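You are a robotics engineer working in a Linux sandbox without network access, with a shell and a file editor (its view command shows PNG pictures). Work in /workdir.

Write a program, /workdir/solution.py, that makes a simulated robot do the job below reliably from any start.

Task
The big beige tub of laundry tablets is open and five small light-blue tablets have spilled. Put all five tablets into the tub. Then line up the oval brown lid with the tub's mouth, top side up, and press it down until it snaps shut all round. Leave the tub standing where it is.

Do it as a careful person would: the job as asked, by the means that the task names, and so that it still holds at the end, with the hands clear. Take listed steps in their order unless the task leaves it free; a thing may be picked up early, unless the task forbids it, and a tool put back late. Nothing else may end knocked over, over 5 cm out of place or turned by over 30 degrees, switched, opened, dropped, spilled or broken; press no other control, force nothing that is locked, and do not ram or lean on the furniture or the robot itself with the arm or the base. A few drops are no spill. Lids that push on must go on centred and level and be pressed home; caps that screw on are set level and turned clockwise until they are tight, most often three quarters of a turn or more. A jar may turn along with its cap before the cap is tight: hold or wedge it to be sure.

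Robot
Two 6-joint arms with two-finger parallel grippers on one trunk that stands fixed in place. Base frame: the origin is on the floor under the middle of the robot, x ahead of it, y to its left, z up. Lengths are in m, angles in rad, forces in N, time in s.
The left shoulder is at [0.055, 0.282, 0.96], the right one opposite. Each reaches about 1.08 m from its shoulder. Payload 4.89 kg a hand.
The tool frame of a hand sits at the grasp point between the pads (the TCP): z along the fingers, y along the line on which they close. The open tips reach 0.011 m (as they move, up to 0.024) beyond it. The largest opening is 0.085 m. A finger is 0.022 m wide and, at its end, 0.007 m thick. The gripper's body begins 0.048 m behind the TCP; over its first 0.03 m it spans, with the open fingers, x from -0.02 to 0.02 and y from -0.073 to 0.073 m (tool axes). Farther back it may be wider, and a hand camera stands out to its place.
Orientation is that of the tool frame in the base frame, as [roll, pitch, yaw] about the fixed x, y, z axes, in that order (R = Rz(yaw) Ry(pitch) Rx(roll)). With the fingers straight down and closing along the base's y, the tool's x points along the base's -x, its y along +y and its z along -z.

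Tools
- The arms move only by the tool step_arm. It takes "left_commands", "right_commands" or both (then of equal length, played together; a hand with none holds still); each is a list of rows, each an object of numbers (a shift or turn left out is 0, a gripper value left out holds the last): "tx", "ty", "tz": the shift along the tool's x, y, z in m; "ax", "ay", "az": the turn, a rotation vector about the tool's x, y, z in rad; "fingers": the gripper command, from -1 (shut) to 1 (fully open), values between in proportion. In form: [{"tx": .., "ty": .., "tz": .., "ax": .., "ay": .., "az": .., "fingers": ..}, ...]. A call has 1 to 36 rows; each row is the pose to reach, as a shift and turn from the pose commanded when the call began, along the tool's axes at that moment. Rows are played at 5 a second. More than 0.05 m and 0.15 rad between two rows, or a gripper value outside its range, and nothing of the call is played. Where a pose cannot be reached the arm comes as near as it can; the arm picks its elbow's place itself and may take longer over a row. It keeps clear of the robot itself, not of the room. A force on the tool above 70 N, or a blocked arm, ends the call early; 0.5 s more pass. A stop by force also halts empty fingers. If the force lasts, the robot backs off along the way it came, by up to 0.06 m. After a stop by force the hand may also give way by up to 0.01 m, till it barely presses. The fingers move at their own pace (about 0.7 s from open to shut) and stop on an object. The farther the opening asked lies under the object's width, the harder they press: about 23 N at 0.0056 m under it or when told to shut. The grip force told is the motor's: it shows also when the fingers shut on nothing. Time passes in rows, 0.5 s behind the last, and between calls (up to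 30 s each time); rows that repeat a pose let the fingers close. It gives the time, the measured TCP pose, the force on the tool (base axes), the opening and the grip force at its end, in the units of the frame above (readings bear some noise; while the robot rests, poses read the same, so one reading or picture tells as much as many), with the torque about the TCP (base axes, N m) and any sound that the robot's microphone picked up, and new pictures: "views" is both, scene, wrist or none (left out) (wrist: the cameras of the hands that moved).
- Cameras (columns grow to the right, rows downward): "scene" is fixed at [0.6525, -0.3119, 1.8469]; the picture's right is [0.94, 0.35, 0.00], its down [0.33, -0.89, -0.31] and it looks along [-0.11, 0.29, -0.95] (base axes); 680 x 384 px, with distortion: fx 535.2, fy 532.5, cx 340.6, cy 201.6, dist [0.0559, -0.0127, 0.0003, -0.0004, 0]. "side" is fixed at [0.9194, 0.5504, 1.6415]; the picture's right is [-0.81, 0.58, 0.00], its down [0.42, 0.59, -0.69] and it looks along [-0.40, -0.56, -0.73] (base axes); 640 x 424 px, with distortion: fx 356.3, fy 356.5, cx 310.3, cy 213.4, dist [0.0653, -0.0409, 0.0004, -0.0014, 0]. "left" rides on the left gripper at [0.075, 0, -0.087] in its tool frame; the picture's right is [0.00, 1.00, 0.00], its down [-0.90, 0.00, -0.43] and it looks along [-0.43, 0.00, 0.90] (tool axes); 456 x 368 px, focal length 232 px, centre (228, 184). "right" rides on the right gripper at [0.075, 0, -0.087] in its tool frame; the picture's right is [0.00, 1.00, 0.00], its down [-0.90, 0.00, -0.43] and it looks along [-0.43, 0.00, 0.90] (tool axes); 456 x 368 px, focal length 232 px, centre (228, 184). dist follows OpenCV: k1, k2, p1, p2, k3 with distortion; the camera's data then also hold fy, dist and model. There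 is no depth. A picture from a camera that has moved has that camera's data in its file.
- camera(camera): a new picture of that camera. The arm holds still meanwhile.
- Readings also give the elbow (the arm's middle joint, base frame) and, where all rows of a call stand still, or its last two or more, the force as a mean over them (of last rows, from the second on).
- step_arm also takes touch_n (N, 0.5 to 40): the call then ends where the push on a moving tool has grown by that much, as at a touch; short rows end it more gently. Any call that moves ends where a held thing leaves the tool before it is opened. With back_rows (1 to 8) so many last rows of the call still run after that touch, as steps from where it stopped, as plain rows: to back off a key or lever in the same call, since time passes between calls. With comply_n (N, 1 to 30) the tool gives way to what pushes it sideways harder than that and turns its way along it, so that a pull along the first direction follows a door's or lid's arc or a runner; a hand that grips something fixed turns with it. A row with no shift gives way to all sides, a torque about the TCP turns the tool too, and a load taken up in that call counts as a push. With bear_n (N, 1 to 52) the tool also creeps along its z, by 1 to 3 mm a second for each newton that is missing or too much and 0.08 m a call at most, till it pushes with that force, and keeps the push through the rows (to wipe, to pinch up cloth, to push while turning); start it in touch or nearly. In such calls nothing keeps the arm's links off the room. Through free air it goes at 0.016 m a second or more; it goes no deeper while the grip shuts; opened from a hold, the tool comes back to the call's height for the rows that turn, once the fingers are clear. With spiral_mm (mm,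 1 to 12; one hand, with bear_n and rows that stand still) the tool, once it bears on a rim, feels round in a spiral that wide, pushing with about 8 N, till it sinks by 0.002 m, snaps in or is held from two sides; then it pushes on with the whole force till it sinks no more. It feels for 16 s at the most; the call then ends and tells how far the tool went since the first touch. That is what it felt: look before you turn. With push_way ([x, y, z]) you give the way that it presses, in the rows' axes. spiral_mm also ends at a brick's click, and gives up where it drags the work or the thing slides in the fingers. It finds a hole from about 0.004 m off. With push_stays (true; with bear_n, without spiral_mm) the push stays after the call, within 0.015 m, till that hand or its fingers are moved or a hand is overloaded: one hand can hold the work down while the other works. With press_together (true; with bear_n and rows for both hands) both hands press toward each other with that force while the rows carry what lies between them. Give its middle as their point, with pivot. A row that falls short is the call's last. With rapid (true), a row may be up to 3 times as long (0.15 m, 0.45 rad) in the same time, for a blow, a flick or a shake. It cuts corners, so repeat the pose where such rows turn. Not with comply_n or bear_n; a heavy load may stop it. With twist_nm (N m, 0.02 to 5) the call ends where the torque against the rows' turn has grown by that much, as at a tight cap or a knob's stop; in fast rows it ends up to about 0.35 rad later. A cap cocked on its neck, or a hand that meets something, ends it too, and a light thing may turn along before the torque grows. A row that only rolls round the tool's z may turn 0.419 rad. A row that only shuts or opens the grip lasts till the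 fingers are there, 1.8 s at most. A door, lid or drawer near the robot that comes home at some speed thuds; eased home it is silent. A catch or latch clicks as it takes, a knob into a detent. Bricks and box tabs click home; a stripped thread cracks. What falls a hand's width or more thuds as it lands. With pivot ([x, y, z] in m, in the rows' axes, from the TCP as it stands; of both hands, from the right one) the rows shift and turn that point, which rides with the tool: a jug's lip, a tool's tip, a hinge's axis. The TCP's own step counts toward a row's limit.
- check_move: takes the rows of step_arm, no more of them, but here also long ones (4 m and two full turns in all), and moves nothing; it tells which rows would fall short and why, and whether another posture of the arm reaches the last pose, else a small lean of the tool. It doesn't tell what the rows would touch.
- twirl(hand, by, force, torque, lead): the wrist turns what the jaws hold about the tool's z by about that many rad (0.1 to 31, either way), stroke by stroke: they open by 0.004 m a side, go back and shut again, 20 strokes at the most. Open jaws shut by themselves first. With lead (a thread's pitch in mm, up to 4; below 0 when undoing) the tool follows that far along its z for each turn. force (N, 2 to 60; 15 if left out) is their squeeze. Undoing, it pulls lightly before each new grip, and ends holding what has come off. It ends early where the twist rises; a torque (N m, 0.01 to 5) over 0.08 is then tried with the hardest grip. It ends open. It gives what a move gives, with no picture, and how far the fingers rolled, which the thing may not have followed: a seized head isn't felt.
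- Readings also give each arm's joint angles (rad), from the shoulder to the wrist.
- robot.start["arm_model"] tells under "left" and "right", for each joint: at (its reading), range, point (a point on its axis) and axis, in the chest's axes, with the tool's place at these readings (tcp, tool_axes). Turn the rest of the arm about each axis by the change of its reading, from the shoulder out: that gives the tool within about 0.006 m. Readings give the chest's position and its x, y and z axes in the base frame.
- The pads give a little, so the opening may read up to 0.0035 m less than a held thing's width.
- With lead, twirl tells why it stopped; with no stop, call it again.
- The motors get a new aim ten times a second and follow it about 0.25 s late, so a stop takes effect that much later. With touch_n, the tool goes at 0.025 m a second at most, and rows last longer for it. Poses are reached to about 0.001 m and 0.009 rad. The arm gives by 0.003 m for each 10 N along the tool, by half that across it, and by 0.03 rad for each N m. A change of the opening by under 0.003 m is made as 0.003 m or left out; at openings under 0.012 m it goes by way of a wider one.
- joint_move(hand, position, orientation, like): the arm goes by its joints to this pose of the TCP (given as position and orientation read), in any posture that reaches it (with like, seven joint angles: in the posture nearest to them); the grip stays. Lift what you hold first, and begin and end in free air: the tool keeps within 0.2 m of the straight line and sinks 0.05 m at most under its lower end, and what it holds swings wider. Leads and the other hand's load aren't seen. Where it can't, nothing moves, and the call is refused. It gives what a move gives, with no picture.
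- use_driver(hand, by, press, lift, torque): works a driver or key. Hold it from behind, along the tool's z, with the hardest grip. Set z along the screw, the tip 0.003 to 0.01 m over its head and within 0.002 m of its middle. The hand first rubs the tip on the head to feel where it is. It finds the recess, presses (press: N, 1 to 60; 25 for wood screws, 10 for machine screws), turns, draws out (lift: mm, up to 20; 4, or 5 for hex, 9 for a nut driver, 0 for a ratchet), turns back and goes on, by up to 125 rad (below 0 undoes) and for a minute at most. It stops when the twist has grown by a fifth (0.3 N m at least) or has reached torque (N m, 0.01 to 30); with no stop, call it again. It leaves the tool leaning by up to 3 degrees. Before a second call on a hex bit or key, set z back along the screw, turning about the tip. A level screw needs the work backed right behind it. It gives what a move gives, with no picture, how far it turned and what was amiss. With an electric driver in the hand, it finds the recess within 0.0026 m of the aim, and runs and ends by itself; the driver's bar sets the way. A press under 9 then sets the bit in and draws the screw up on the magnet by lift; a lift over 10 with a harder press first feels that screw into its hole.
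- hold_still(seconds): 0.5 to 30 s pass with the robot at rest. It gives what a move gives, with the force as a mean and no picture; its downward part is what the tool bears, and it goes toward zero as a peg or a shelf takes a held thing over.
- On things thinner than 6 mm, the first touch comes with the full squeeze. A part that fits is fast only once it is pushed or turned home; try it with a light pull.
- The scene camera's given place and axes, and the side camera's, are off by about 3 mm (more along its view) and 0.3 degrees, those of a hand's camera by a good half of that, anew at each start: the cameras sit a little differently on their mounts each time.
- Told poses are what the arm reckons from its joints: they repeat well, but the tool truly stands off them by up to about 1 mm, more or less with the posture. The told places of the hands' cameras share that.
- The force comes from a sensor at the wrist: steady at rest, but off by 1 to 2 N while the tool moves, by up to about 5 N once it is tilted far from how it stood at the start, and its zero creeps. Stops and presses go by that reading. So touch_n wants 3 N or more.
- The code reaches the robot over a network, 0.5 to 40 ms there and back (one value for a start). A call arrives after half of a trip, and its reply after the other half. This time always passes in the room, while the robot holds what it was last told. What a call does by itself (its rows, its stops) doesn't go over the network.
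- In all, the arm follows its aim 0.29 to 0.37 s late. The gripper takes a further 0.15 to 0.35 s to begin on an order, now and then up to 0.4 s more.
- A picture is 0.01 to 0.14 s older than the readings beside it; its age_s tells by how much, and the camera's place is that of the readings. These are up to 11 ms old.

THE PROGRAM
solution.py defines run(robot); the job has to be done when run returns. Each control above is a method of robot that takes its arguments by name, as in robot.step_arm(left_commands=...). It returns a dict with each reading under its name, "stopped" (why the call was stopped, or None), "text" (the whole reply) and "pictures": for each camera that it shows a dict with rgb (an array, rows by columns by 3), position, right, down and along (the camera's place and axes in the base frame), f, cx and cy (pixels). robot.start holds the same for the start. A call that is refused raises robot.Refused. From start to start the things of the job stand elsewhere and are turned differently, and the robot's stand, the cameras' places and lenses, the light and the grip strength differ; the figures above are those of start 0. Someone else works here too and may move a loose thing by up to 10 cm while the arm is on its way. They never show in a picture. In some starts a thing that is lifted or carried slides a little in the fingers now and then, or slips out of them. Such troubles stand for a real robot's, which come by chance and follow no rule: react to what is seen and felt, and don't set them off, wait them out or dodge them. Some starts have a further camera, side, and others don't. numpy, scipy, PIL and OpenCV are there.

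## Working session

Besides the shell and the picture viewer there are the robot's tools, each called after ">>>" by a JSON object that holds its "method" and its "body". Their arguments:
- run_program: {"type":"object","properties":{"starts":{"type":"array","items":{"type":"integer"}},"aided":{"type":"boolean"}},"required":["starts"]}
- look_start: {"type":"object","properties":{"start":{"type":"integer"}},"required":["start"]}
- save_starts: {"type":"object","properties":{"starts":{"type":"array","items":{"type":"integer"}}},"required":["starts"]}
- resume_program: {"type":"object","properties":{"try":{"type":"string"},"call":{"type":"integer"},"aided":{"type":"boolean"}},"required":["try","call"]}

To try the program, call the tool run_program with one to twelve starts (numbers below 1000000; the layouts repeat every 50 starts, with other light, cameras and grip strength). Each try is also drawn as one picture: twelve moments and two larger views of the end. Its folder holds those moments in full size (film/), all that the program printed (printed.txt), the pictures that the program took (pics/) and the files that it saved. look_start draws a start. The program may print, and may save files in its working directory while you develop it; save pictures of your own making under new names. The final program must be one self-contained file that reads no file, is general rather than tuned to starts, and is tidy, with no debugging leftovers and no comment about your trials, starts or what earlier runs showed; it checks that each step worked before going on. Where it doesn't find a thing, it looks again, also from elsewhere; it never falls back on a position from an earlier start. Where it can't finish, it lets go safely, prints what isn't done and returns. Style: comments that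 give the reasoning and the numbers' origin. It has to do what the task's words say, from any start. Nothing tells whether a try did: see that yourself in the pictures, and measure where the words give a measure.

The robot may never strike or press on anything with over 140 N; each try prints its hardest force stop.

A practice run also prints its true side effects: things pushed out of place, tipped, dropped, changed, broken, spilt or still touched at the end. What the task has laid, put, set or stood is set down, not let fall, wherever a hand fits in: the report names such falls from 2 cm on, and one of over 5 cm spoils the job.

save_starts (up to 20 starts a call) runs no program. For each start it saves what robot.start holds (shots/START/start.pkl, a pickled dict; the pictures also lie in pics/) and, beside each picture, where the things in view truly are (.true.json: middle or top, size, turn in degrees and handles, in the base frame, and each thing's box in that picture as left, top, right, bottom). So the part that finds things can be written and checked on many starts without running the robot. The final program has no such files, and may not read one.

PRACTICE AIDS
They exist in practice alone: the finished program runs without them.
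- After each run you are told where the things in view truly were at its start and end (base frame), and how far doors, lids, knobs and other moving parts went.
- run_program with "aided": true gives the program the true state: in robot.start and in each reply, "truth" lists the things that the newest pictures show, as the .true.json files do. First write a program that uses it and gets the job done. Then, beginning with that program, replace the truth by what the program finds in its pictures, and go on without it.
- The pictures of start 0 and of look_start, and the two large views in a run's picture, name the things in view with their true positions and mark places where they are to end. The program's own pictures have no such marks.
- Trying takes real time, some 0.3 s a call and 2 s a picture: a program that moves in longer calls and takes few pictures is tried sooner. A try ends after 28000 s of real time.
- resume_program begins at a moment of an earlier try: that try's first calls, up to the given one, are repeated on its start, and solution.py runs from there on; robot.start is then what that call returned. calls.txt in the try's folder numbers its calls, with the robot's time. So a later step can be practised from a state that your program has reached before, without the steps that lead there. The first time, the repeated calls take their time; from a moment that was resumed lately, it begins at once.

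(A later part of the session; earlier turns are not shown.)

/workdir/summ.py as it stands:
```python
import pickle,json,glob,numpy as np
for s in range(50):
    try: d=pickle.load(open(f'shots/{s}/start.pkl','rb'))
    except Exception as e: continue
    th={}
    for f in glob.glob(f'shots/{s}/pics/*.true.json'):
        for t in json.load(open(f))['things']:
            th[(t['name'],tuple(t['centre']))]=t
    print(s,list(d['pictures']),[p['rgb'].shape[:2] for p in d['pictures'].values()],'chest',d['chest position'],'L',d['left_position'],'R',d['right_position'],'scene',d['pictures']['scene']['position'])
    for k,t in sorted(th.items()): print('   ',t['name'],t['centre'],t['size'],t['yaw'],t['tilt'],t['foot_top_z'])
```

```bash
cd /workdir; python3 summ.py | grep -E "tub|^[0-9]" | cut -c1-100 | awk 'NR%2==1{a=$1" "$2$3$4$5} NR%2==0{print a,$0}' | cut -c1-140; mkdir -p v; cat > mont.py <<'E'
import cv2,numpy as np,sys
def mont(files,out,cols=3,scale=1.0,labels=None,gamma=1.0):
    ims=[]
    for i,f in enumerate(files):
        im=cv2.imread(f) if isinstance(f,str) else f
        if gamma!=1: im=(255*(im/255.)**gamma).astype(np.uint8)
        im=cv2.resize(im,None,fx=scale,fy=scale,interpolation=cv2.INTER_CUBIC if scale>1 else cv2.INTER_AREA)
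        if labels: cv2.putText(im,str(labels[i]),(4,16),0,0.55,(0,255,255),1)
        ims.append(im)
    h=max(i.shape[0] for i in ims);w=max(i.shape[1] for i in ims)
    rows=(len(ims)+cols-1)//cols
    M=np.zeros((rows*h,cols*w,3),np.uint8)
    for i,im in enumerate(ims): M[i//cols*h:i//cols*h+im.shape[0],i%cols*w:i%cols*w+im.shape[1]]=im
    cv2.imwrite(out,M)
E
python3 -c "
from mont import *
r=range(0,12)
mont([f'shots/{s}/pics/000_scene.png' for s in r],'v/a.png',3,0.9,list(r),0.75)
"
```

```text
0 ['scene','right','left','side']     laundry tablet tub [0.62, -0.024, 0.872] [0.216, 0.146, 0.212] 91.0 0 [0.766, 0.978]
1 ['scene','right','left','side']     laundry tablet tub [0.792, -0.052, 0.872] [0.216, 0.146, 0.212] -125.0 0 [0.766, 0.978]
2 ['scene','right','left','side']     laundry tablet tub [0.695, 0.042, 0.872] [0.216, 0.146, 0.212] 92.0 0 [0.766, 0.978]
3 ['scene','right','left','side']     laundry tablet tub [0.75, 0.01, 0.872] [0.216, 0.146, 0.212] -90.0 0 [0.766, 0.978]
4 ['scene','right','left','side']     laundry tablet tub [0.775, 0.067, 0.872] [0.216, 0.146, 0.212] -23.0 0 [0.766, 0.978]
5 ['scene','right','left','side']     laundry tablet tub [0.778, -0.019, 0.872] [0.216, 0.146, 0.212] -176.0 0 [0.766, 0.978]
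6 ['scene','right','left','side']     laundry tablet tub [0.773, -0.018, 0.872] [0.216, 0.146, 0.212] 158.0 0 [0.766, 0.978]
7 ['scene','right','left','side']     laundry tablet tub [0.773, -0.015, 0.872] [0.216, 0.146, 0.212] -105.0 0 [0.766, 0.978]
8 ['scene','right','left','side']     laundry tablet tub [0.782, -0.008, 0.872] [0.216, 0.146, 0.212] 11.0 0 [0.766, 0.978]
9 ['scene','right','left','side']     laundry tablet tub [0.7, 0.01, 0.872] [0.216, 0.146, 0.212] -90.0 0 [0.766, 0.978]
10 ['scene','right','left','side']     laundry tablet tub [0.717, -0.068, 0.872] [0.216, 0.146, 0.212] -5.0 0 [0.766, 0.978]
11 ['scene','right','left','side']     laundry tablet tub [0.774, 0.027, 0.872] [0.216, 0.146, 0.212] -164.0 0 [0.766, 0.978]
12 ['scene','right','left','side']     laundry tablet tub [0.735, 0.041, 0.872] [0.216, 0.146, 0.212] 25.0 0 [0.766, 0.978]
13 ['scene','right','left','side']     laundry tablet tub [0.813, -0.034, 0.872] [0.216, 0.146, 0.212] -76.0 0 [0.766, 0.978]
14 ['scene','right','left','side']     laundry tablet tub [0.75, -0.04, 0.872] [0.216, 0.146, 0.212] -90.0 0 [0.766, 0.978]
15 ['scene','right','left','side']     laundry tablet tub [0.69, -0.041, 0.872] [0.216, 0.146, 0.212] -174.0 0 [0.766, 0.978]
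16 ['scene','right','left','side']     laundry tablet tub [0.666, -0.081, 0.872] [0.216, 0.146, 0.212] -63.0 0 [0.766, 0.978]
17 ['scene','right','left','side']     laundry tablet tub [0.704, -0.065, 0.872] [0.216, 0.146, 0.212] 170.0 0 [0.766, 0.978]
18 ['scene','right','left','side']     laundry tablet tub [0.643, 0.041, 0.872] [0.216, 0.146, 0.212] -3.0 0 [0.766, 0.978]
19 ['scene','right','left','side']     laundry tablet tub [0.707, -0.056, 0.872] [0.216, 0.146, 0.212] 12.0 0 [0.766, 0.978]
20 ['scene','right','left','side']     laundry tablet tub [0.747, 0.022, 0.872] [0.216, 0.146, 0.212] -88.0 0 [0.766, 0.978]
21 ['scene','right','left','side']     laundry tablet tub [0.76, 0.055, 0.872] [0.216, 0.146, 0.212] -3.0 0 [0.766, 0.978]
22 ['scene','right','left','side']     laundry tablet tub [0.795, 0.074, 0.872] [0.216, 0.146, 0.212] 65.0 0 [0.766, 0.978]
23 ['scene','right','left','side']     laundry tablet tub [0.8, 0.055, 0.872] [0.216, 0.146, 0.212] 118.0 0 [0.766, 0.978]
24 ['scene','right','left','side']     laundry tablet tub [0.75, 0.01, 0.872] [0.216, 0.146, 0.212] -90.0 0 [0.766, 0.978]
25 ['scene','right','left','side']     laundry tablet tub [0.748, 0.01, 0.872] [0.216, 0.146, 0.212] 116.0 0 [0.766, 0.978]
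26 ['scene','right','left','side']     laundry tablet tub [0.692, 0.002, 0.872] [0.216, 0.146, 0.212] 75.0 0 [0.766, 0.978]
27 ['scene','right','left','side']     laundry tablet tub [0.743, -0.068, 0.872] [0.216, 0.146, 0.212] 152.0 0 [0.766, 0.978]
28 ['scene','right','left','side']     laundry tablet tub [0.745, -0.047, 0.872] [0.216, 0.146, 0.212] -97.0 0 [0.766, 0.978]
29 ['scene','right','left','side']     laundry tablet tub [0.744, -0.067, 0.872] [0.216, 0.146, 0.212] -2.0 0 [0.766, 0.978]
30 ['scene','right','left','side']     laundry tablet tub [0.755, -0.021, 0.872] [0.216, 0.146, 0.212] 175.0 0 [0.766, 0.978]
31 ['scene','right','left','side']     laundry tablet tub [0.75, 0.028, 0.872] [0.216, 0.146, 0.212] -87.0 0 [0.766, 0.978]
32 ['scene','right','left','side']     laundry tablet tub [0.799, -0.025, 0.872] [0.216, 0.146, 0.212] 1.0 0 [0.766, 0.978]
33 ['scene','right','left','side']     laundry tablet tub [0.752, -0.02, 0.872] [0.216, 0.146, 0.212] 135.0 0 [0.766, 0.978]
34 ['scene','right','left','side']     laundry tablet tub [0.666, -0.067, 0.872] [0.216, 0.146, 0.212] -180.0 0 [0.766, 0.978]
35 ['scene','right','left','side']     laundry tablet tub [0.7, 0.01, 0.872] [0.216, 0.146, 0.212] -90.0 0 [0.766, 0.978]
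36 ['scene','right','left','side']     laundry tablet tub [0.742, -0.081, 0.872] [0.216, 0.146, 0.212] 129.0 0 [0.766, 0.978]
37 ['scene','right','left','side']     laundry tablet tub [0.733, 0.002, 0.872] [0.216, 0.146, 0.212] 123.0 0 [0.766, 0.978]
38 ['scene','right','left','side']     laundry tablet tub [0.838, -0.089, 0.872] [0.216, 0.146, 0.212] 90.0 0 [0.766, 0.978]
39 ['scene','right','left','side']     laundry tablet tub [0.844, 0.008, 0.872] [0.216, 0.146, 0.212] 170.0 0 [0.766, 0.978]
40 ['scene','right','left','side']     laundry tablet tub [0.734, -0.023, 0.872] [0.216, 0.146, 0.212] 107.0 0 [0.766, 0.978]
41 ['scene','right','left','side']     laundry tablet tub [0.657, 0.031, 0.872] [0.216, 0.146, 0.212] -103.0 0 [0.766, 0.978]
42 ['scene','right','left','side']     laundry tablet tub [0.756, -0.071, 0.872] [0.216, 0.146, 0.212] 75.0 0 [0.766, 0.978]
43 ['scene','right','left','side']     laundry tablet tub [0.814, 0.086, 0.872] [0.216, 0.146, 0.212] 132.0 0 [0.766, 0.978]
44 ['scene','right','left','side']     laundry tablet tub [0.696, 0.021, 0.872] [0.216, 0.146, 0.212] -131.0 0 [0.766, 0.978]
45 ['scene','right','left','side']     laundry tablet tub [0.711, 0.039, 0.872] [0.216, 0.146, 0.212] -78.0 0 [0.766, 0.978]
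46 ['scene','right','left','side']     laundry tablet tub [0.767, -0.132, 0.872] [0.216, 0.146, 0.212] -178.0 0 [0.766, 0.978]
47 ['scene','right','left','side']     laundry tablet tub [0.619, -0.033, 0.872] [0.216, 0.146, 0.212] -165.0 0 [0.766, 0.978]
48 ['scene','right','left','side']     laundry tablet tub [0.707, -0.03, 0.872] [0.216, 0.146, 0.212] 164.0 0 [0.766, 0.978]
49 ['scene','right','left','side']     laundry tablet tub [0.76, 0.009, 0.872] [0.216, 0.146, 0.212] -26.0 0 [0.766, 0.978]
```

View /workdir/v/a.png

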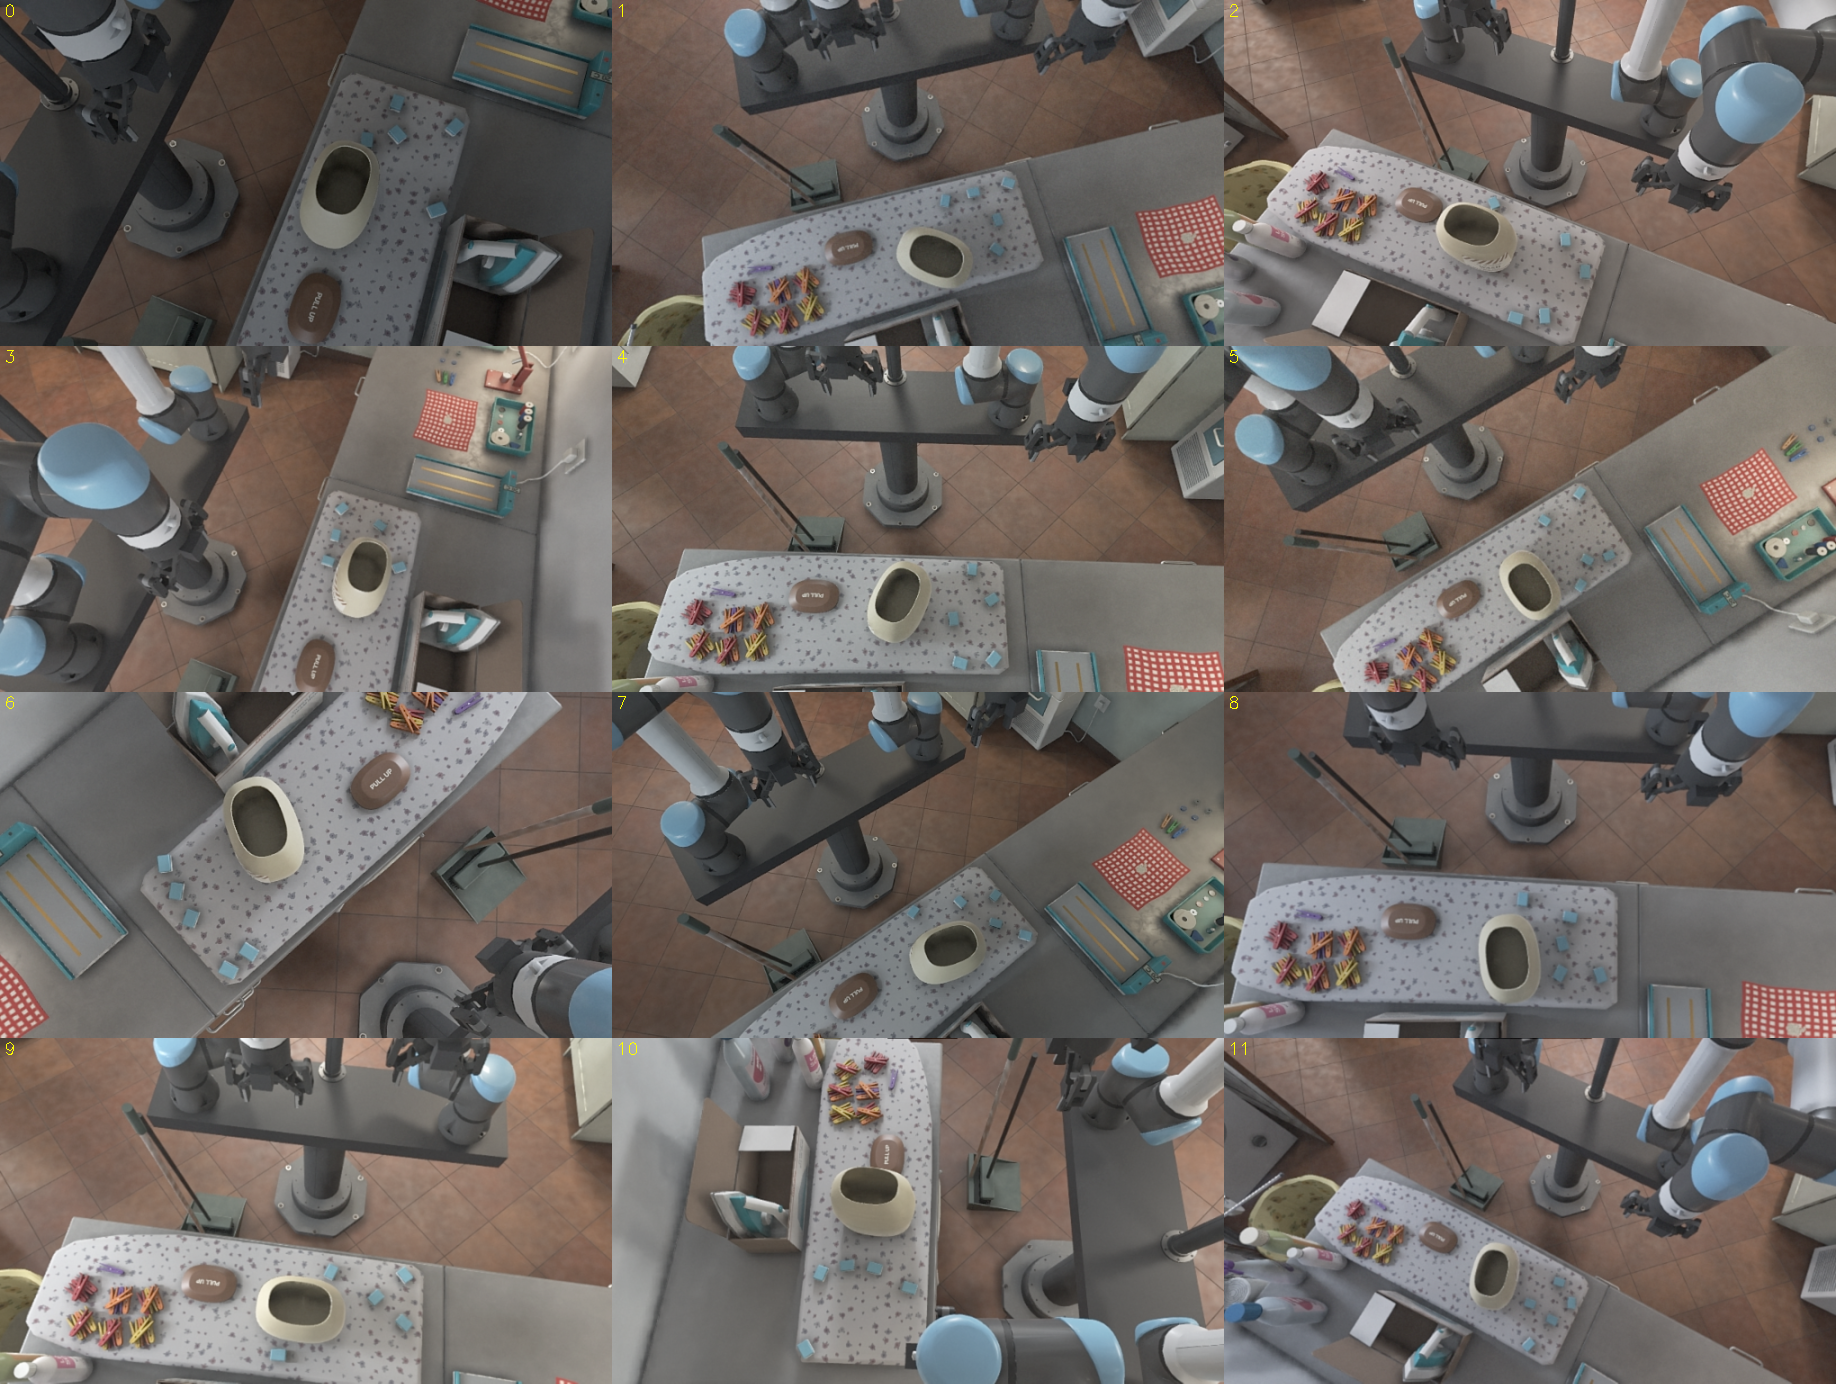

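```bash
cd /workdir; cat > geo.py <<'E'
import numpy as np,cv2,pickle,json,glob
def load(s): return pickle.load(open(f'shots/{s}/start.pkl','rb'))
def truth(s):
    th={}
    for f in glob.glob(f'shots/{s}/pics/*.true.json'):
        for t in json.load(open(f))['things']: th[(t['name'],tuple(t['centre']))]=t
    return list(th.values())
def proj(p,P):
    P=np.asarray(P,float); d=P-np.asarray(p['position'])
    z=d@np.asarray(p['along']); x=d@np.asarray(p['right'])/z; y=d@np.asarray(p['down'])/z
    if 'dist' in p:
        k1,k2,p1,p2,k3=p['dist']; r2=x*x+y*y; k=1+k1*r2+k2*r2**2+k3*r2**3
        x,y=x*k+2*p1*x*y+p2*(r2+2*x*x), y*k+p1*(r2+2*y*y)+2*p2*x*y
    return np.stack([p['cx']+p['f']*x,p['cy']+p.get('fy',p['f'])*y],-1)
def ortho(p,z,x0,x1,y0,y1,res):
    xs=np.arange(x1,x0,-res); ys=np.arange(y1,y0,-res)
    X,Y=np.meshgrid(xs,ys,indexing='ij')
    uv=proj(p,np.stack([X,Y,np.full_like(X,z)],-1)).astype(np.float32)
    return cv2.remap(p['rgb'],uv[...,0],uv[...,1],cv2.INTER_CUBIC)
def loadpic(f):
    p=json.load(open(f.replace('.png','.json'))); 
    for k in ('position','right','down','along'): p[k]=np.array(p[k])
    p['rgb']=cv2.imread(f)[...,::-1].copy(); return p
E
python3 -c "
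from geo import *; from mont import *
r=range(0,24)
ims=[ortho(load(s)['pictures']['scene'],0.775,0.45,1.05,-0.7,0.45,0.0025)[...,::-1].copy() for s in r]
mont(ims,'v/a.png',4,1,list(r),0.75)
r=[0,1,4,6,8,9]
ims=[]
for s in r:
  for c in ('scene','side','right'):
    ims.append(ortho(load(s)['pictures'][c],0.78,0.55,0.8,-0.42,-0.1,0.0008)[...,::-1].copy())
mont(ims,'v/b.png',3,1,None,0.75)
"
```

```text
(no output)
```

View /workdir/v/a.png

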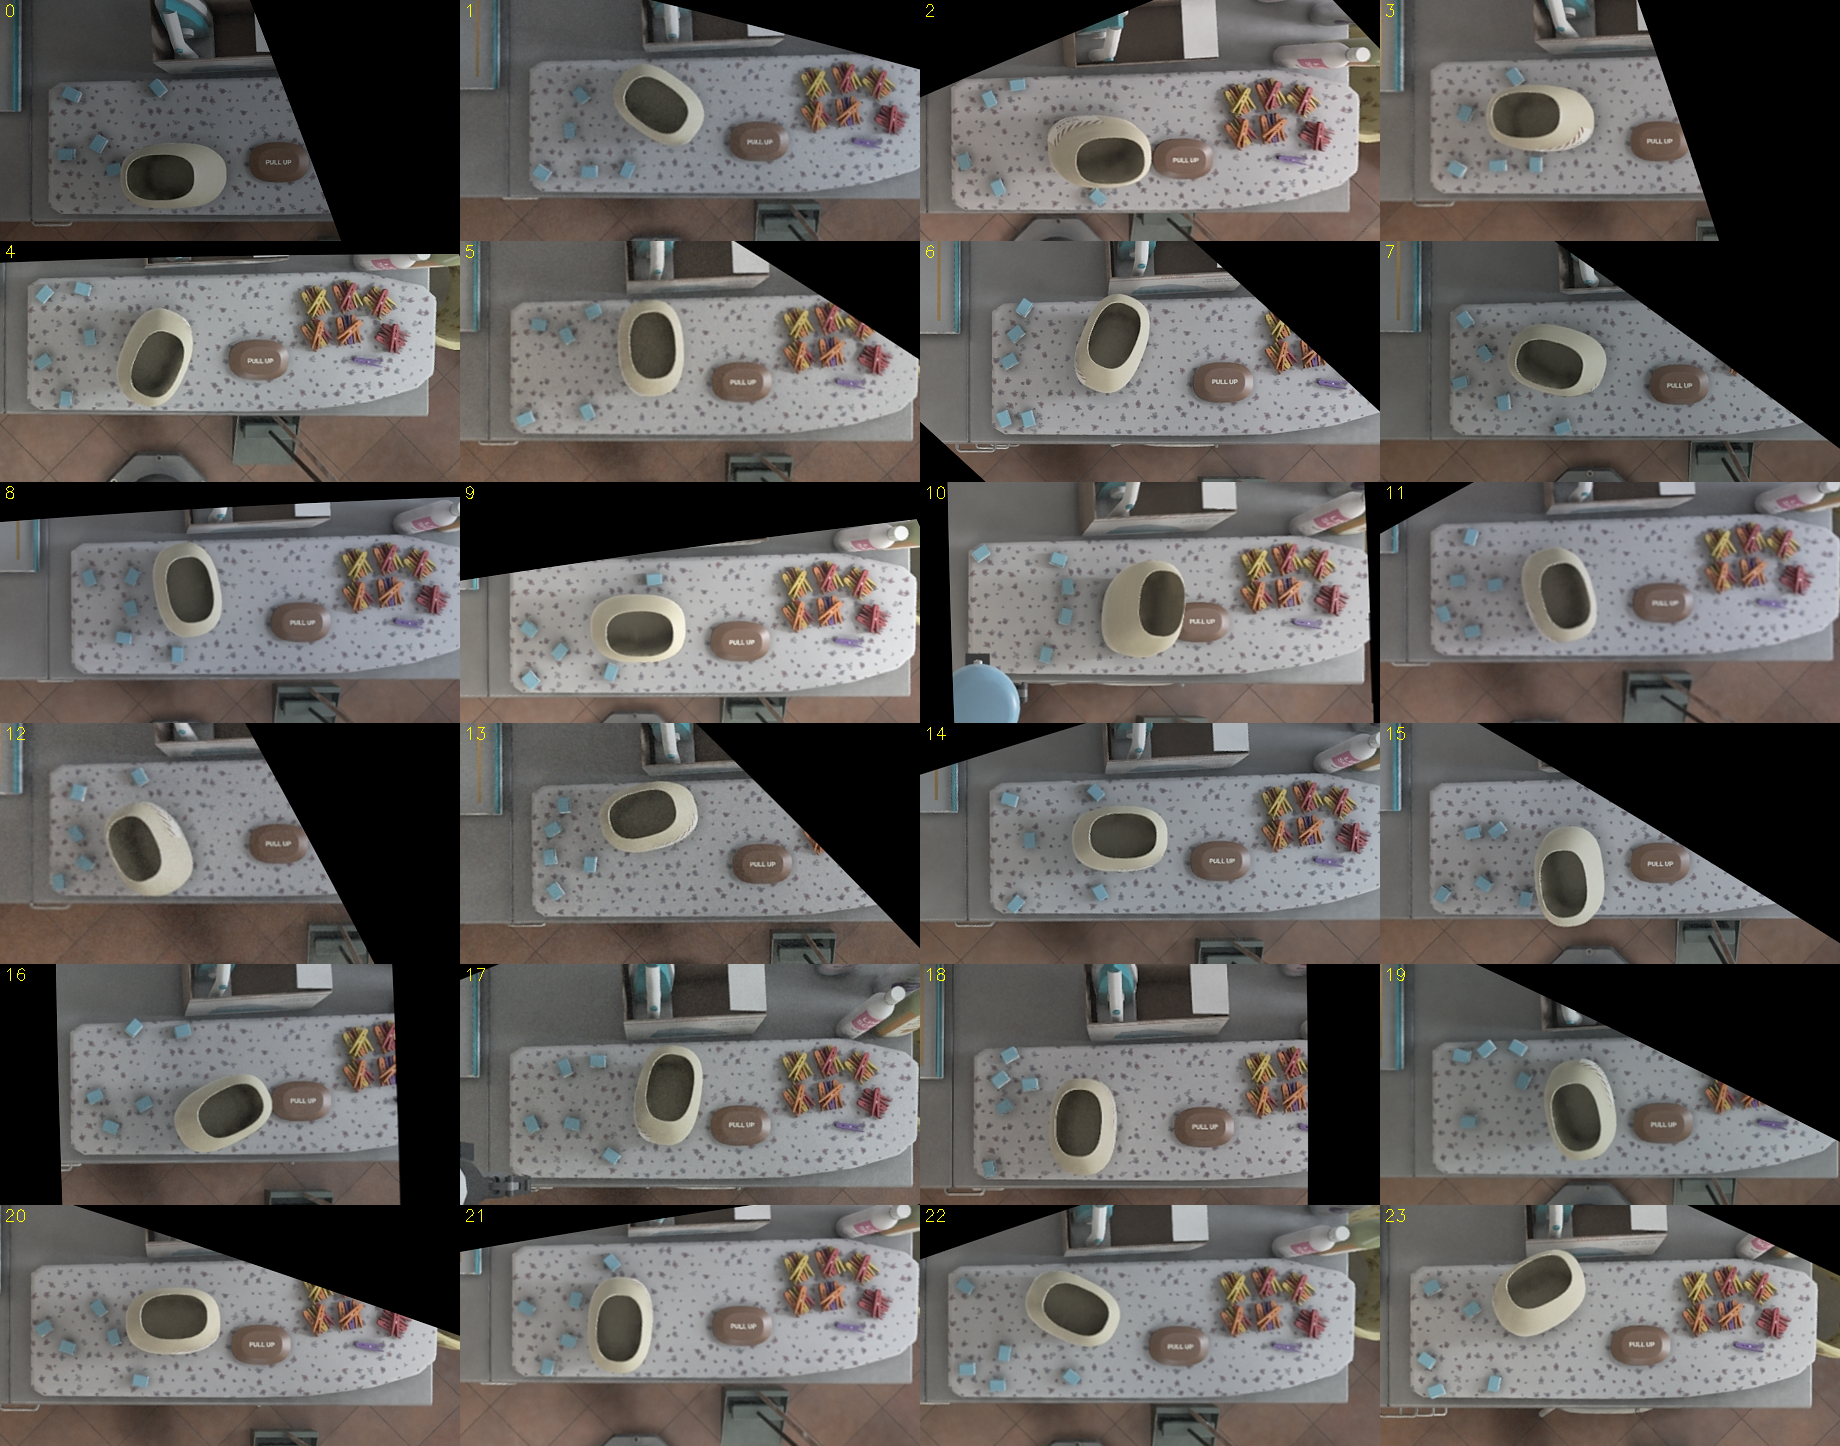

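View /workdir/v/b.png

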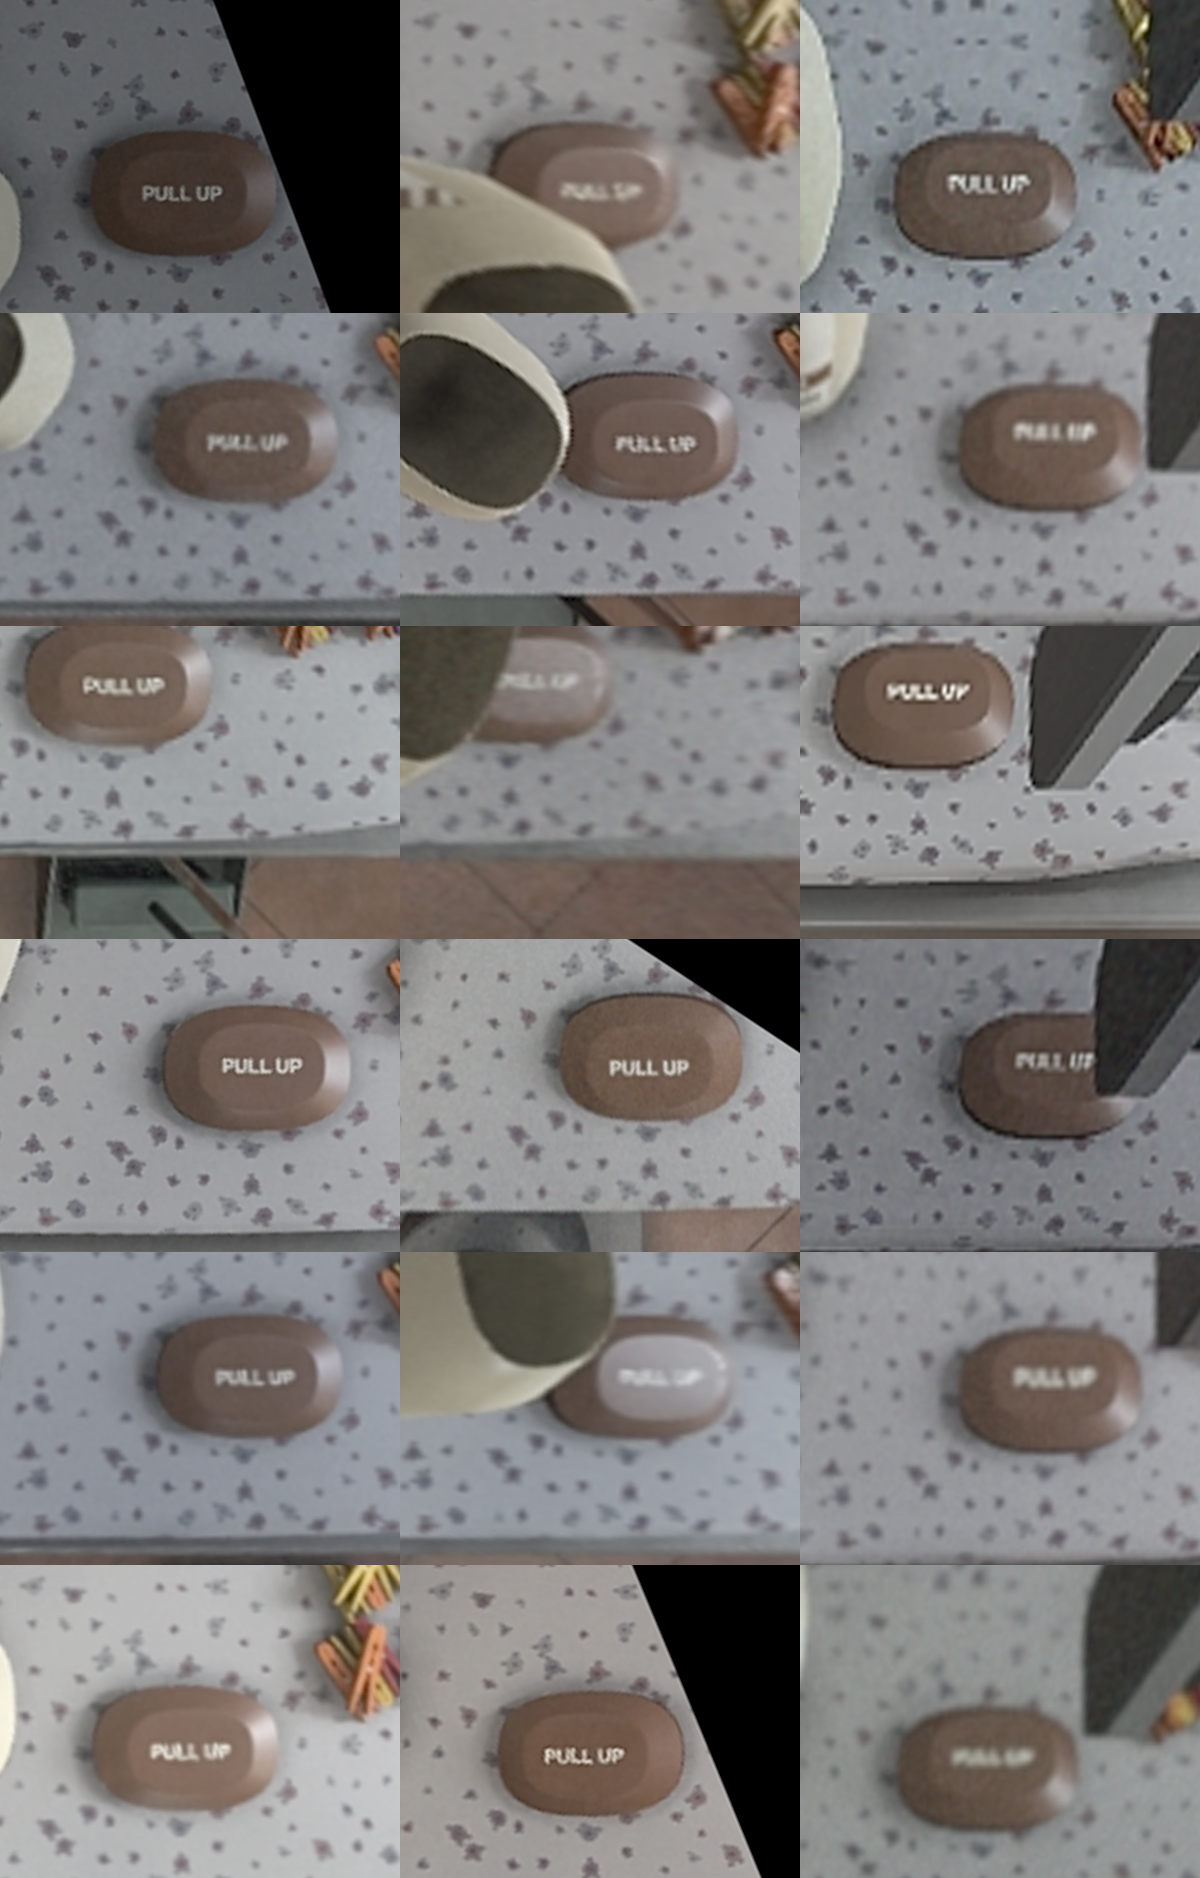

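```bash
mkdir -p /workdir/dev; cd /workdir; cat > dev/lib0.py <<'E'
import numpy as np, cv2, pickle
from scipy.spatial.transform import Rotation as Rot
def rpy(o): return Rot.from_euler('xyz',o).as_matrix()
def down(yaw): return Rot.from_euler('z',yaw).as_matrix()@np.diag([-1.,1,-1])
def frame(z,x):
    z=np.array(z,float);z/=np.linalg.norm(z);x=np.array(x,float);x-=z*(x@z);x/=np.linalg.norm(x)
    return np.column_stack([x,np.cross(z,x),z])
def fing(w): return float(np.clip(2*w/0.085-1,-1,1))
class Bot:
    def __init__(s,robot):
        s.r=robot; s.last=robot.start; s.n=0
    def pose(s,h): return np.array(s.last[h+'_position']),rpy(s.last[h+'_orientation'])
    def upd(s,rep):
        d=dict(s.last); d.update(rep); s.last=d; return rep
    def rows(s,h,p,R,step=0.04,ang=0.13,n=None,w=None):
        p0,R0=s.pose(h); d=R0.T@(np.array(p)-p0); a=Rot.from_matrix(R0.T@R).as_rotvec()
        n=n or max(1,int(np.ceil(max(np.linalg.norm(d)/step,np.linalg.norm(a)/ang))))
        rows=[]
        for i in range(1,n+1):
            t=i/n; r=dict(zip(('tx','ty','tz','ax','ay','az'),map(float,np.r_[d*t,a*t])))
            if w is not None: r['fingers']=fing(w)
            rows.append(r)
        return rows
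    def go(s,h,p,R=None,step=0.04,w=None,hold=0,quiet=False,**k):
        if R is None: R=s.pose(h)[1]
        while True:
            rows=s.rows(h,p,R,step,w=w); rows+=[rows[-1]]*hold
            rep=s.upd(s.r.step_arm(**{h+'_commands':rows[:36]},**k))
            if len(rows)<=36 or rep['stopped']: break
        if not quiet: s.say(h,'go',rep,p)
        return rep
    def say(s,h,tag,rep,p=None):
        extra=[l for l in rep['text'].split('\n') if not l.startswith(('left_','right_','clock','chest'))]
        print(tag,h,'t',rep.get('clock'),'want',None if p is None else np.round(p,4),'at',rep.get(h+'_position'),rep.get(h+'_orientation'),'F',rep.get(h+'_ft_force'),'T',rep.get(h+'_torque'),'w',rep.get(h+'_grip_width'),rep.get(h+'_grip_force'),'q',rep.get(h+'_joint angles'),'stop',rep['stopped'],extra)
    def grip(s,h,w):
        rep=s.upd(s.r.step_arm(**{h+'_commands':[{'fingers':fing(w)}]*2})); s.say(h,'grip',rep); return rep
    def pic(s,c):
        rep=s.r.camera(camera=c); return rep['pictures'][c]
    def look(s,h,cam,target,xhint):
        # tool pose whose camera sits at cam and looks at target; xhint ~ tool x direction
        Rc=frame(np.array(target)-np.array(cam),xhint)
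        R=Rc@Rot.from_euler('y',0.4435).as_matrix()
        p=np.array(cam)-R@np.array([0.075,0,-0.087])
        return p,R
E
cat > dev/e1.py <<'E'
def run(robot):
    b=Bot(robot)
    print(robot.start.get('truth'))
    L=np.array([0.645,-0.247,0.78])
    b.go('right',[0.5,-0.25,1.1],down(0))
    for cam,xh in [((0.645,-0.247,1.0),(-1,0,0)),((0.52,-0.247,0.92),(-1,0,0))]:
        p,R=b.look('right',cam,L,xh); b.go('right',p,R); rep=robot.camera(camera='right'); print(rep['text'], rep.keys())
    b.go('right',[0.5,-0.3,1.0],down(0))
    # camera on top, looking nearly level
    for cam in [(0.42,-0.26,0.92),(0.42,-0.26,0.86),(0.40,-0.26,0.82)]:
        p,R=b.look('right',cam,L,(-1,0,0)); 
        b.go('right',p,R); b.pic('right')
    b.go('right',[0.45,-0.3,1.0],down(0))
    b.go('right',[0.45,-0.2,1.15],down(0))
    for cam in [(0.62,-0.024,1.2),(0.55,-0.024,1.13)]:
        p,R=b.look('right',cam,(0.62,-0.024,0.97),(-1,0,0)); 
        b.go('right',p,R); b.pic('right')
    b.pic('side')
E
cat dev/lib0.py dev/e1.py > solution.py; python3 - <<'E'
import numpy as np
exec(open('/workdir/dev/lib0.py').read())
for cam in [(0.42,-0.26,0.92),(0.42,-0.26,0.86),(0.40,-0.26,0.82),(0.52,-0.247,0.92)]:
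    print(Bot.look(None,'r',cam,(0.645,-0.247,0.78),(-1,0,0)))
E
```

```text
(array([ 0.53005016, -0.25695731,  0.88723256]), array([[-8.42564279e-01, -6.93889390e-18,  5.38595800e-01],
       [ 4.97982366e-02,  9.95716457e-01,  7.79029753e-02],
       [-5.36288702e-01,  9.24593853e-02, -8.38955118e-01]]))
(array([ 0.53451777, -0.25856824,  0.85118914]), array([[-0.70982505,  0.        ,  0.70437802],
       [ 0.11297947,  0.98705273,  0.11385315],
       [-0.69525825,  0.16039607, -0.70063476]]))
(array([ 0.51431462, -0.26347181,  0.83068248]), array([[-5.75744255e-01, -6.93889390e-18,  8.17629839e-01],
       [ 2.52717995e-01,  9.51034069e-01,  1.77954530e-01],
       [-7.77593832e-01,  3.09086072e-01, -5.47552401e-01]]))
(array([ 0.61645745, -0.247     ,  0.85763046]), array([[-0.95956186,  0.        ,  0.28149785],
       [ 0.        ,  1.        ,  0.        ],
       [-0.28149785,  0.        , -0.95956186]]))
```

```bash
cd /workdir; python3 -c "
from mont import *
mont([f'shots/{s}/pics/000_{c}.png' for s in (8,4) for c in ('scene','side','right','left')],'v/a.png',2,1.3,None,0.75)
"
```

```text
(no output)
```

View /workdir/v/a.png

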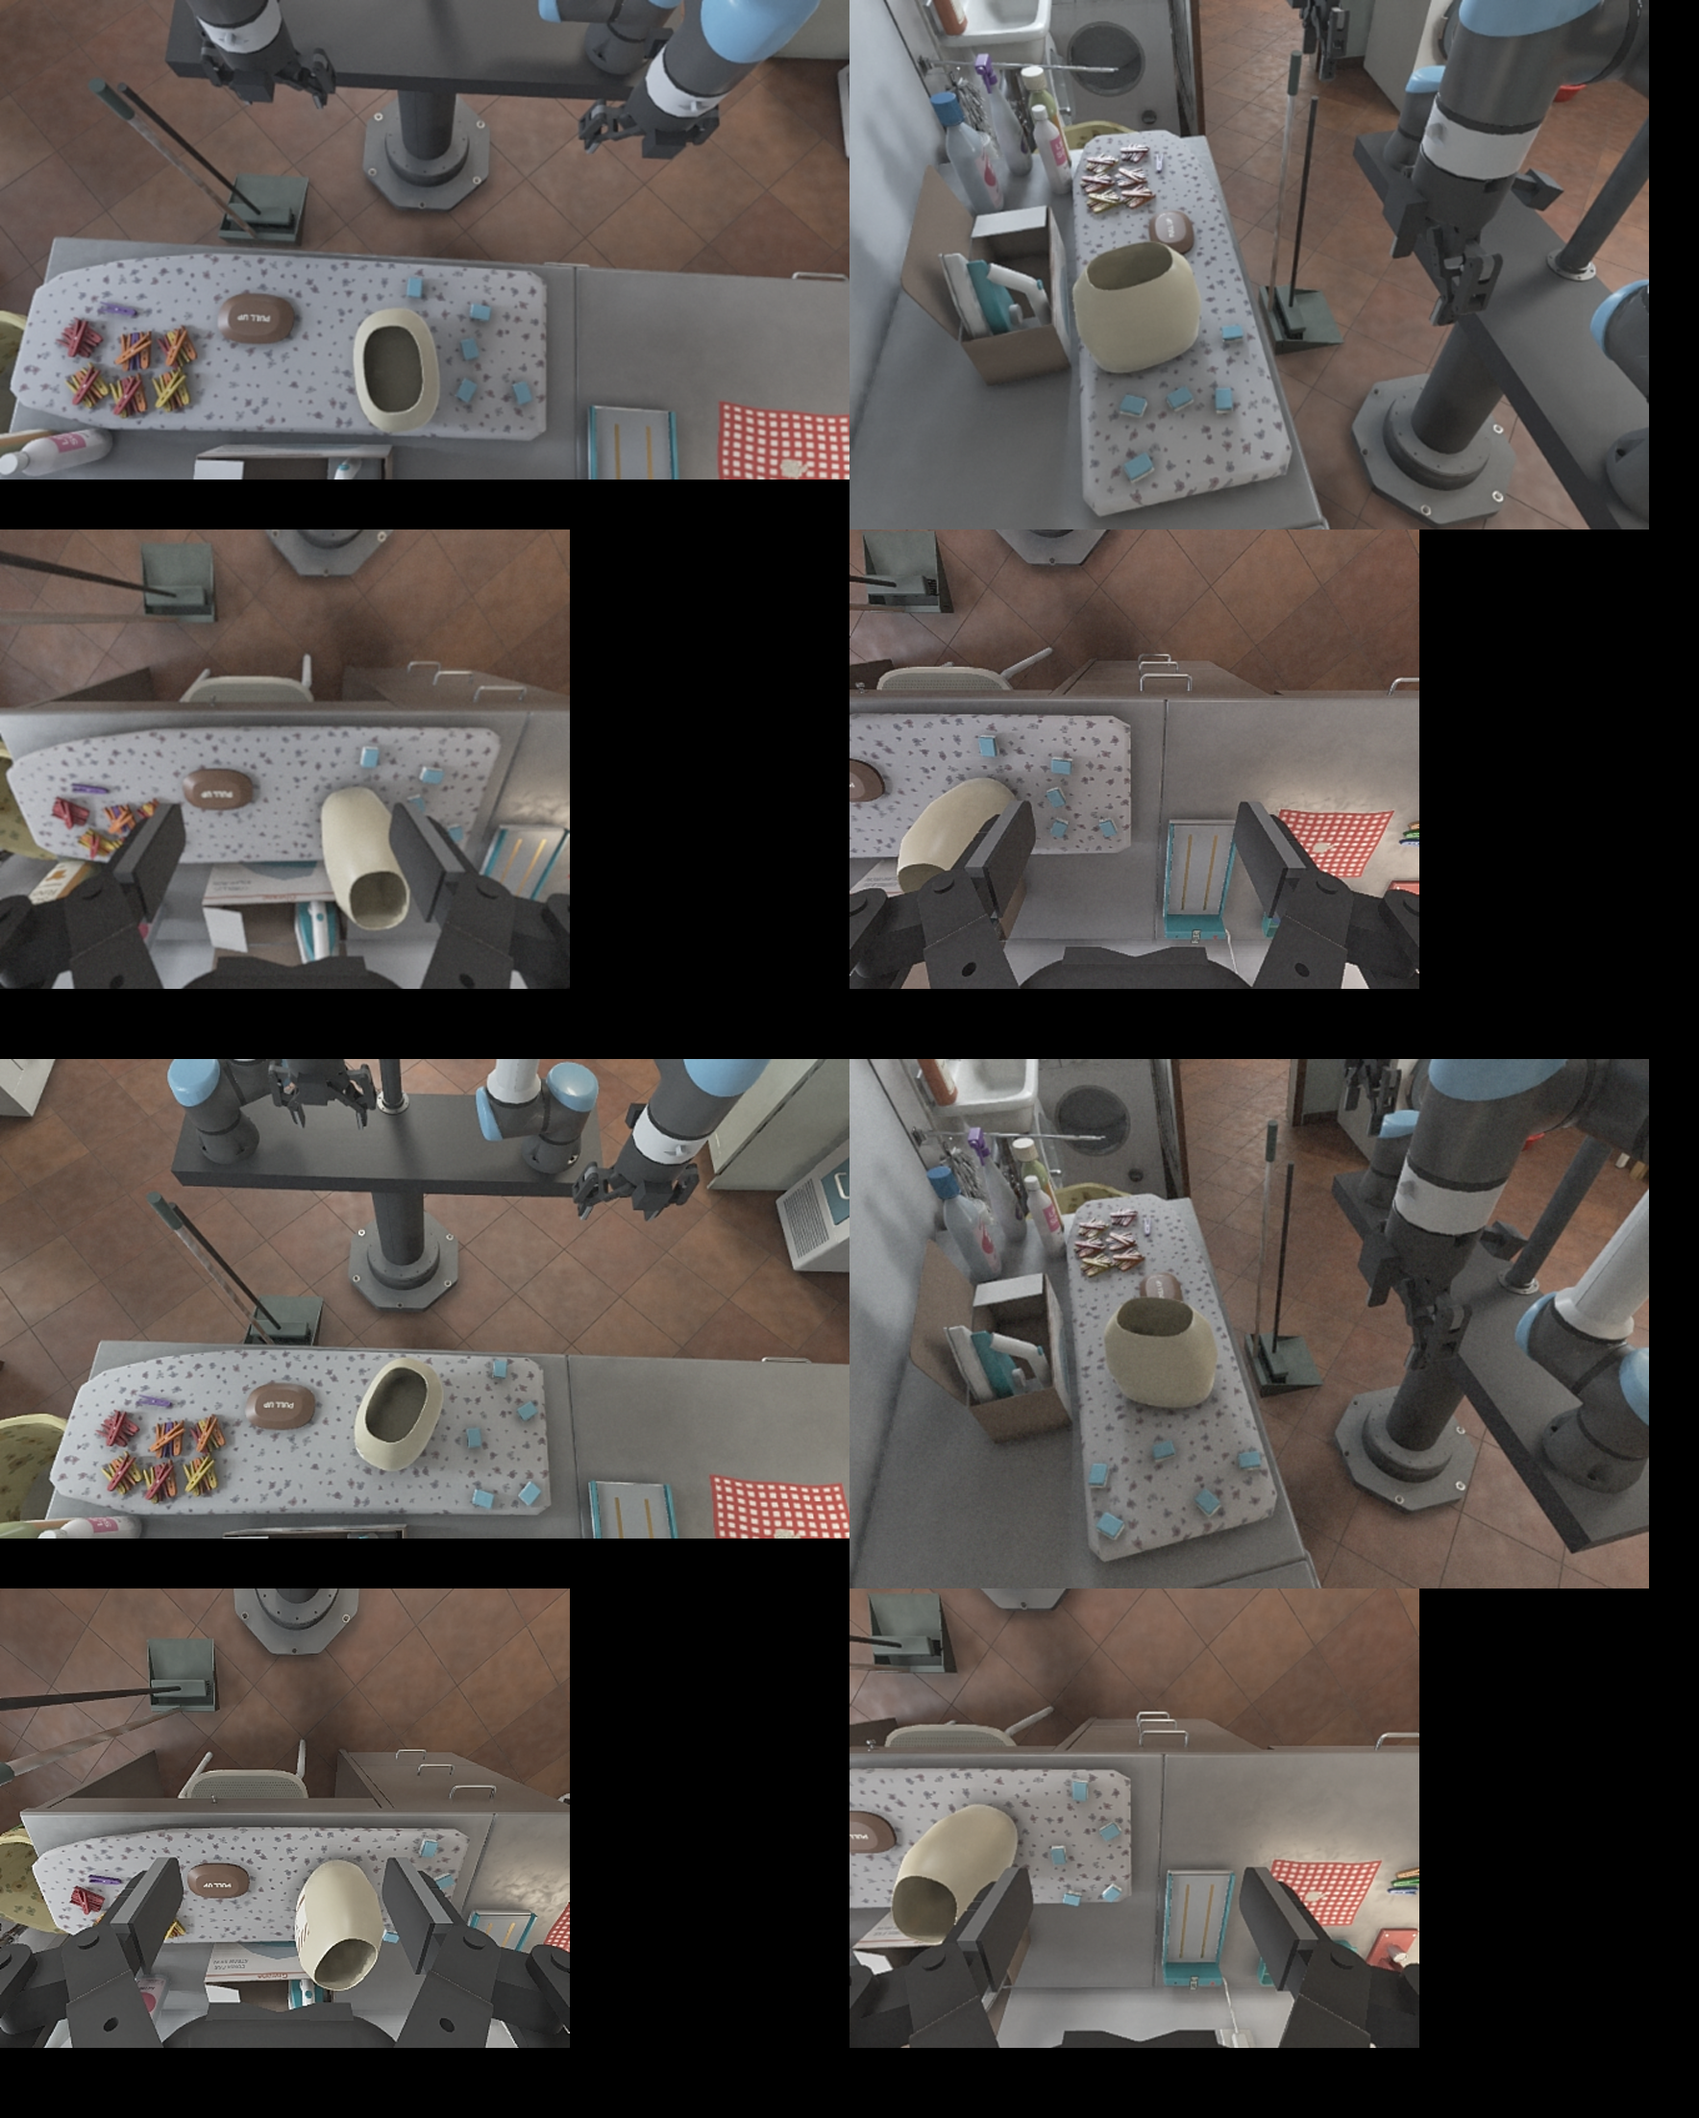

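```bash
cd /workdir; cat >> geo.py <<'E'
def ray(p,uv):
    uv=np.asarray(uv,float); x=(uv[...,0]-p['cx'])/p['f']; y=(uv[...,1]-p['cy'])/p.get('fy',p['f'])
    if 'dist' in p:
        k1,k2,p1,p2,k3=p['dist']; x0,y0=x,y
        for _ in range(8):
            r2=x*x+y*y; k=1+k1*r2+k2*r2**2+k3*r2**3
            x,y=(x0-2*p1*x*y-p2*(r2+2*x*x))/k,(y0-p1*(r2+2*y*y)-2*p2*x*y)/k
    d=x[...,None]*p['right']+y[...,None]*p['down']+p['along']
    return d/np.linalg.norm(d,axis=-1,keepdims=True)
def onz(p,uv,z):
    d=ray(p,uv); return p['position']+d*((z-p['position'][2])/d[...,2])[...,None]
def tri(obs):
    A=np.zeros((3,3));b=np.zeros(3)
    for p,uv in obs:
        d=ray(p,uv);M=np.eye(3)-np.outer(d,d);A+=M;b+=M@p['position']
    return np.linalg.solve(A,b)
E
python3 -c "
from geo import *
P=load(8)['pictures'];k=1.2713
a=lambda x,y,ox=0,oy=0:((x-ox)/k,(y-oy)/k)
print(tri([(P['scene'],a(97,86)),(P['side'],a(1318,55,864))]),tri([(P['scene'],a(124,89)),(P['side'],a(1338,100,864))]))
print('lid',onz(P['scene'],a(260,324),0.78))
print('table corner',tri([(P['scene'],a(57,243)),(P['side'],a(1226,140,864))]))
P=load(4)['pictures']
print(tri([(P['scene'],a(156,1217,0,1078)),(P['side'],a(1295,1142,864,1078))]),tri([(P['scene'],a(176,1224,0,1078)),(P['side'],a(1313,1186,864,1078))]))
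print('lid',onz(P['scene'],a(286,1431,0,1078),0.78))
print('table corner',tri([(P['scene'],a(101,1366,0,1078)),(P['side'],a(1211,1220,864,1078))]))
"
```

```text
[ 0.36900292 -0.5046927   1.05958629] [ 0.29305361 -0.55591519  0.91659064]
lid [ 0.70185346 -0.29919711  0.78      ]
table corner [ 0.54728188 -0.76451934  0.70712276]
[ 0.42940685 -0.3826469   1.08041896] [ 0.35341816 -0.43377861  0.93352906]
lid [ 0.75565747 -0.19181841  0.78      ]
table corner [ 0.60237758 -0.65762238  0.71876992]
```

```bash
cd /workdir; cat > dev/e1.py <<'E'
def run(robot):
    b=Bot(robot)
    print(robot.start.get('truth'))
    L=np.array([0.645,-0.247,0.78])
    b.go('left',[0.4,0.4,1.25],down(0))
    b.go('right',[0.5,-0.22,1.1],down(0))
    for cam,xh in [((0.645,-0.247,0.97),(-1,0,0)),((0.52,-0.247,0.92),(-1,0,0))]:
        p,R=b.look('right',cam,L,xh); b.go('right',p,R); rep=robot.camera(camera='right'); print(rep['text'], rep.keys())
    for cam in [(0.46,-0.24,0.86),(0.44,-0.24,0.815)]:
        p,R=b.look('right',cam,L+[0,0,-0.03],(-1,0,-1)); 
        b.go('right',p,R); b.pic('right')
    b.go('right',[0.48,-0.22,1.0],down(0))
    b.go('right',[0.45,-0.2,1.15],down(0))
    for cam in [(0.62,-0.024,1.16),(0.53,-0.024,1.13)]:
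        p,R=b.look('right',cam,(0.62,-0.024,0.97),(-1,0,0)); 
        b.go('right',p,R); b.pic('right')
    b.go('right',[0.42,-0.03,1.1],down(0))
    for cam in [(0.36,-0.024,1.02)]:
        p,R=b.look('right',cam,(0.62,-0.024,0.9),(-1,0,-1)); 
        b.go('right',p,R); b.pic('right')
    b.pic('side')
E
cat dev/lib0.py dev/e1.py > solution.py
```

```text
(no output)
```

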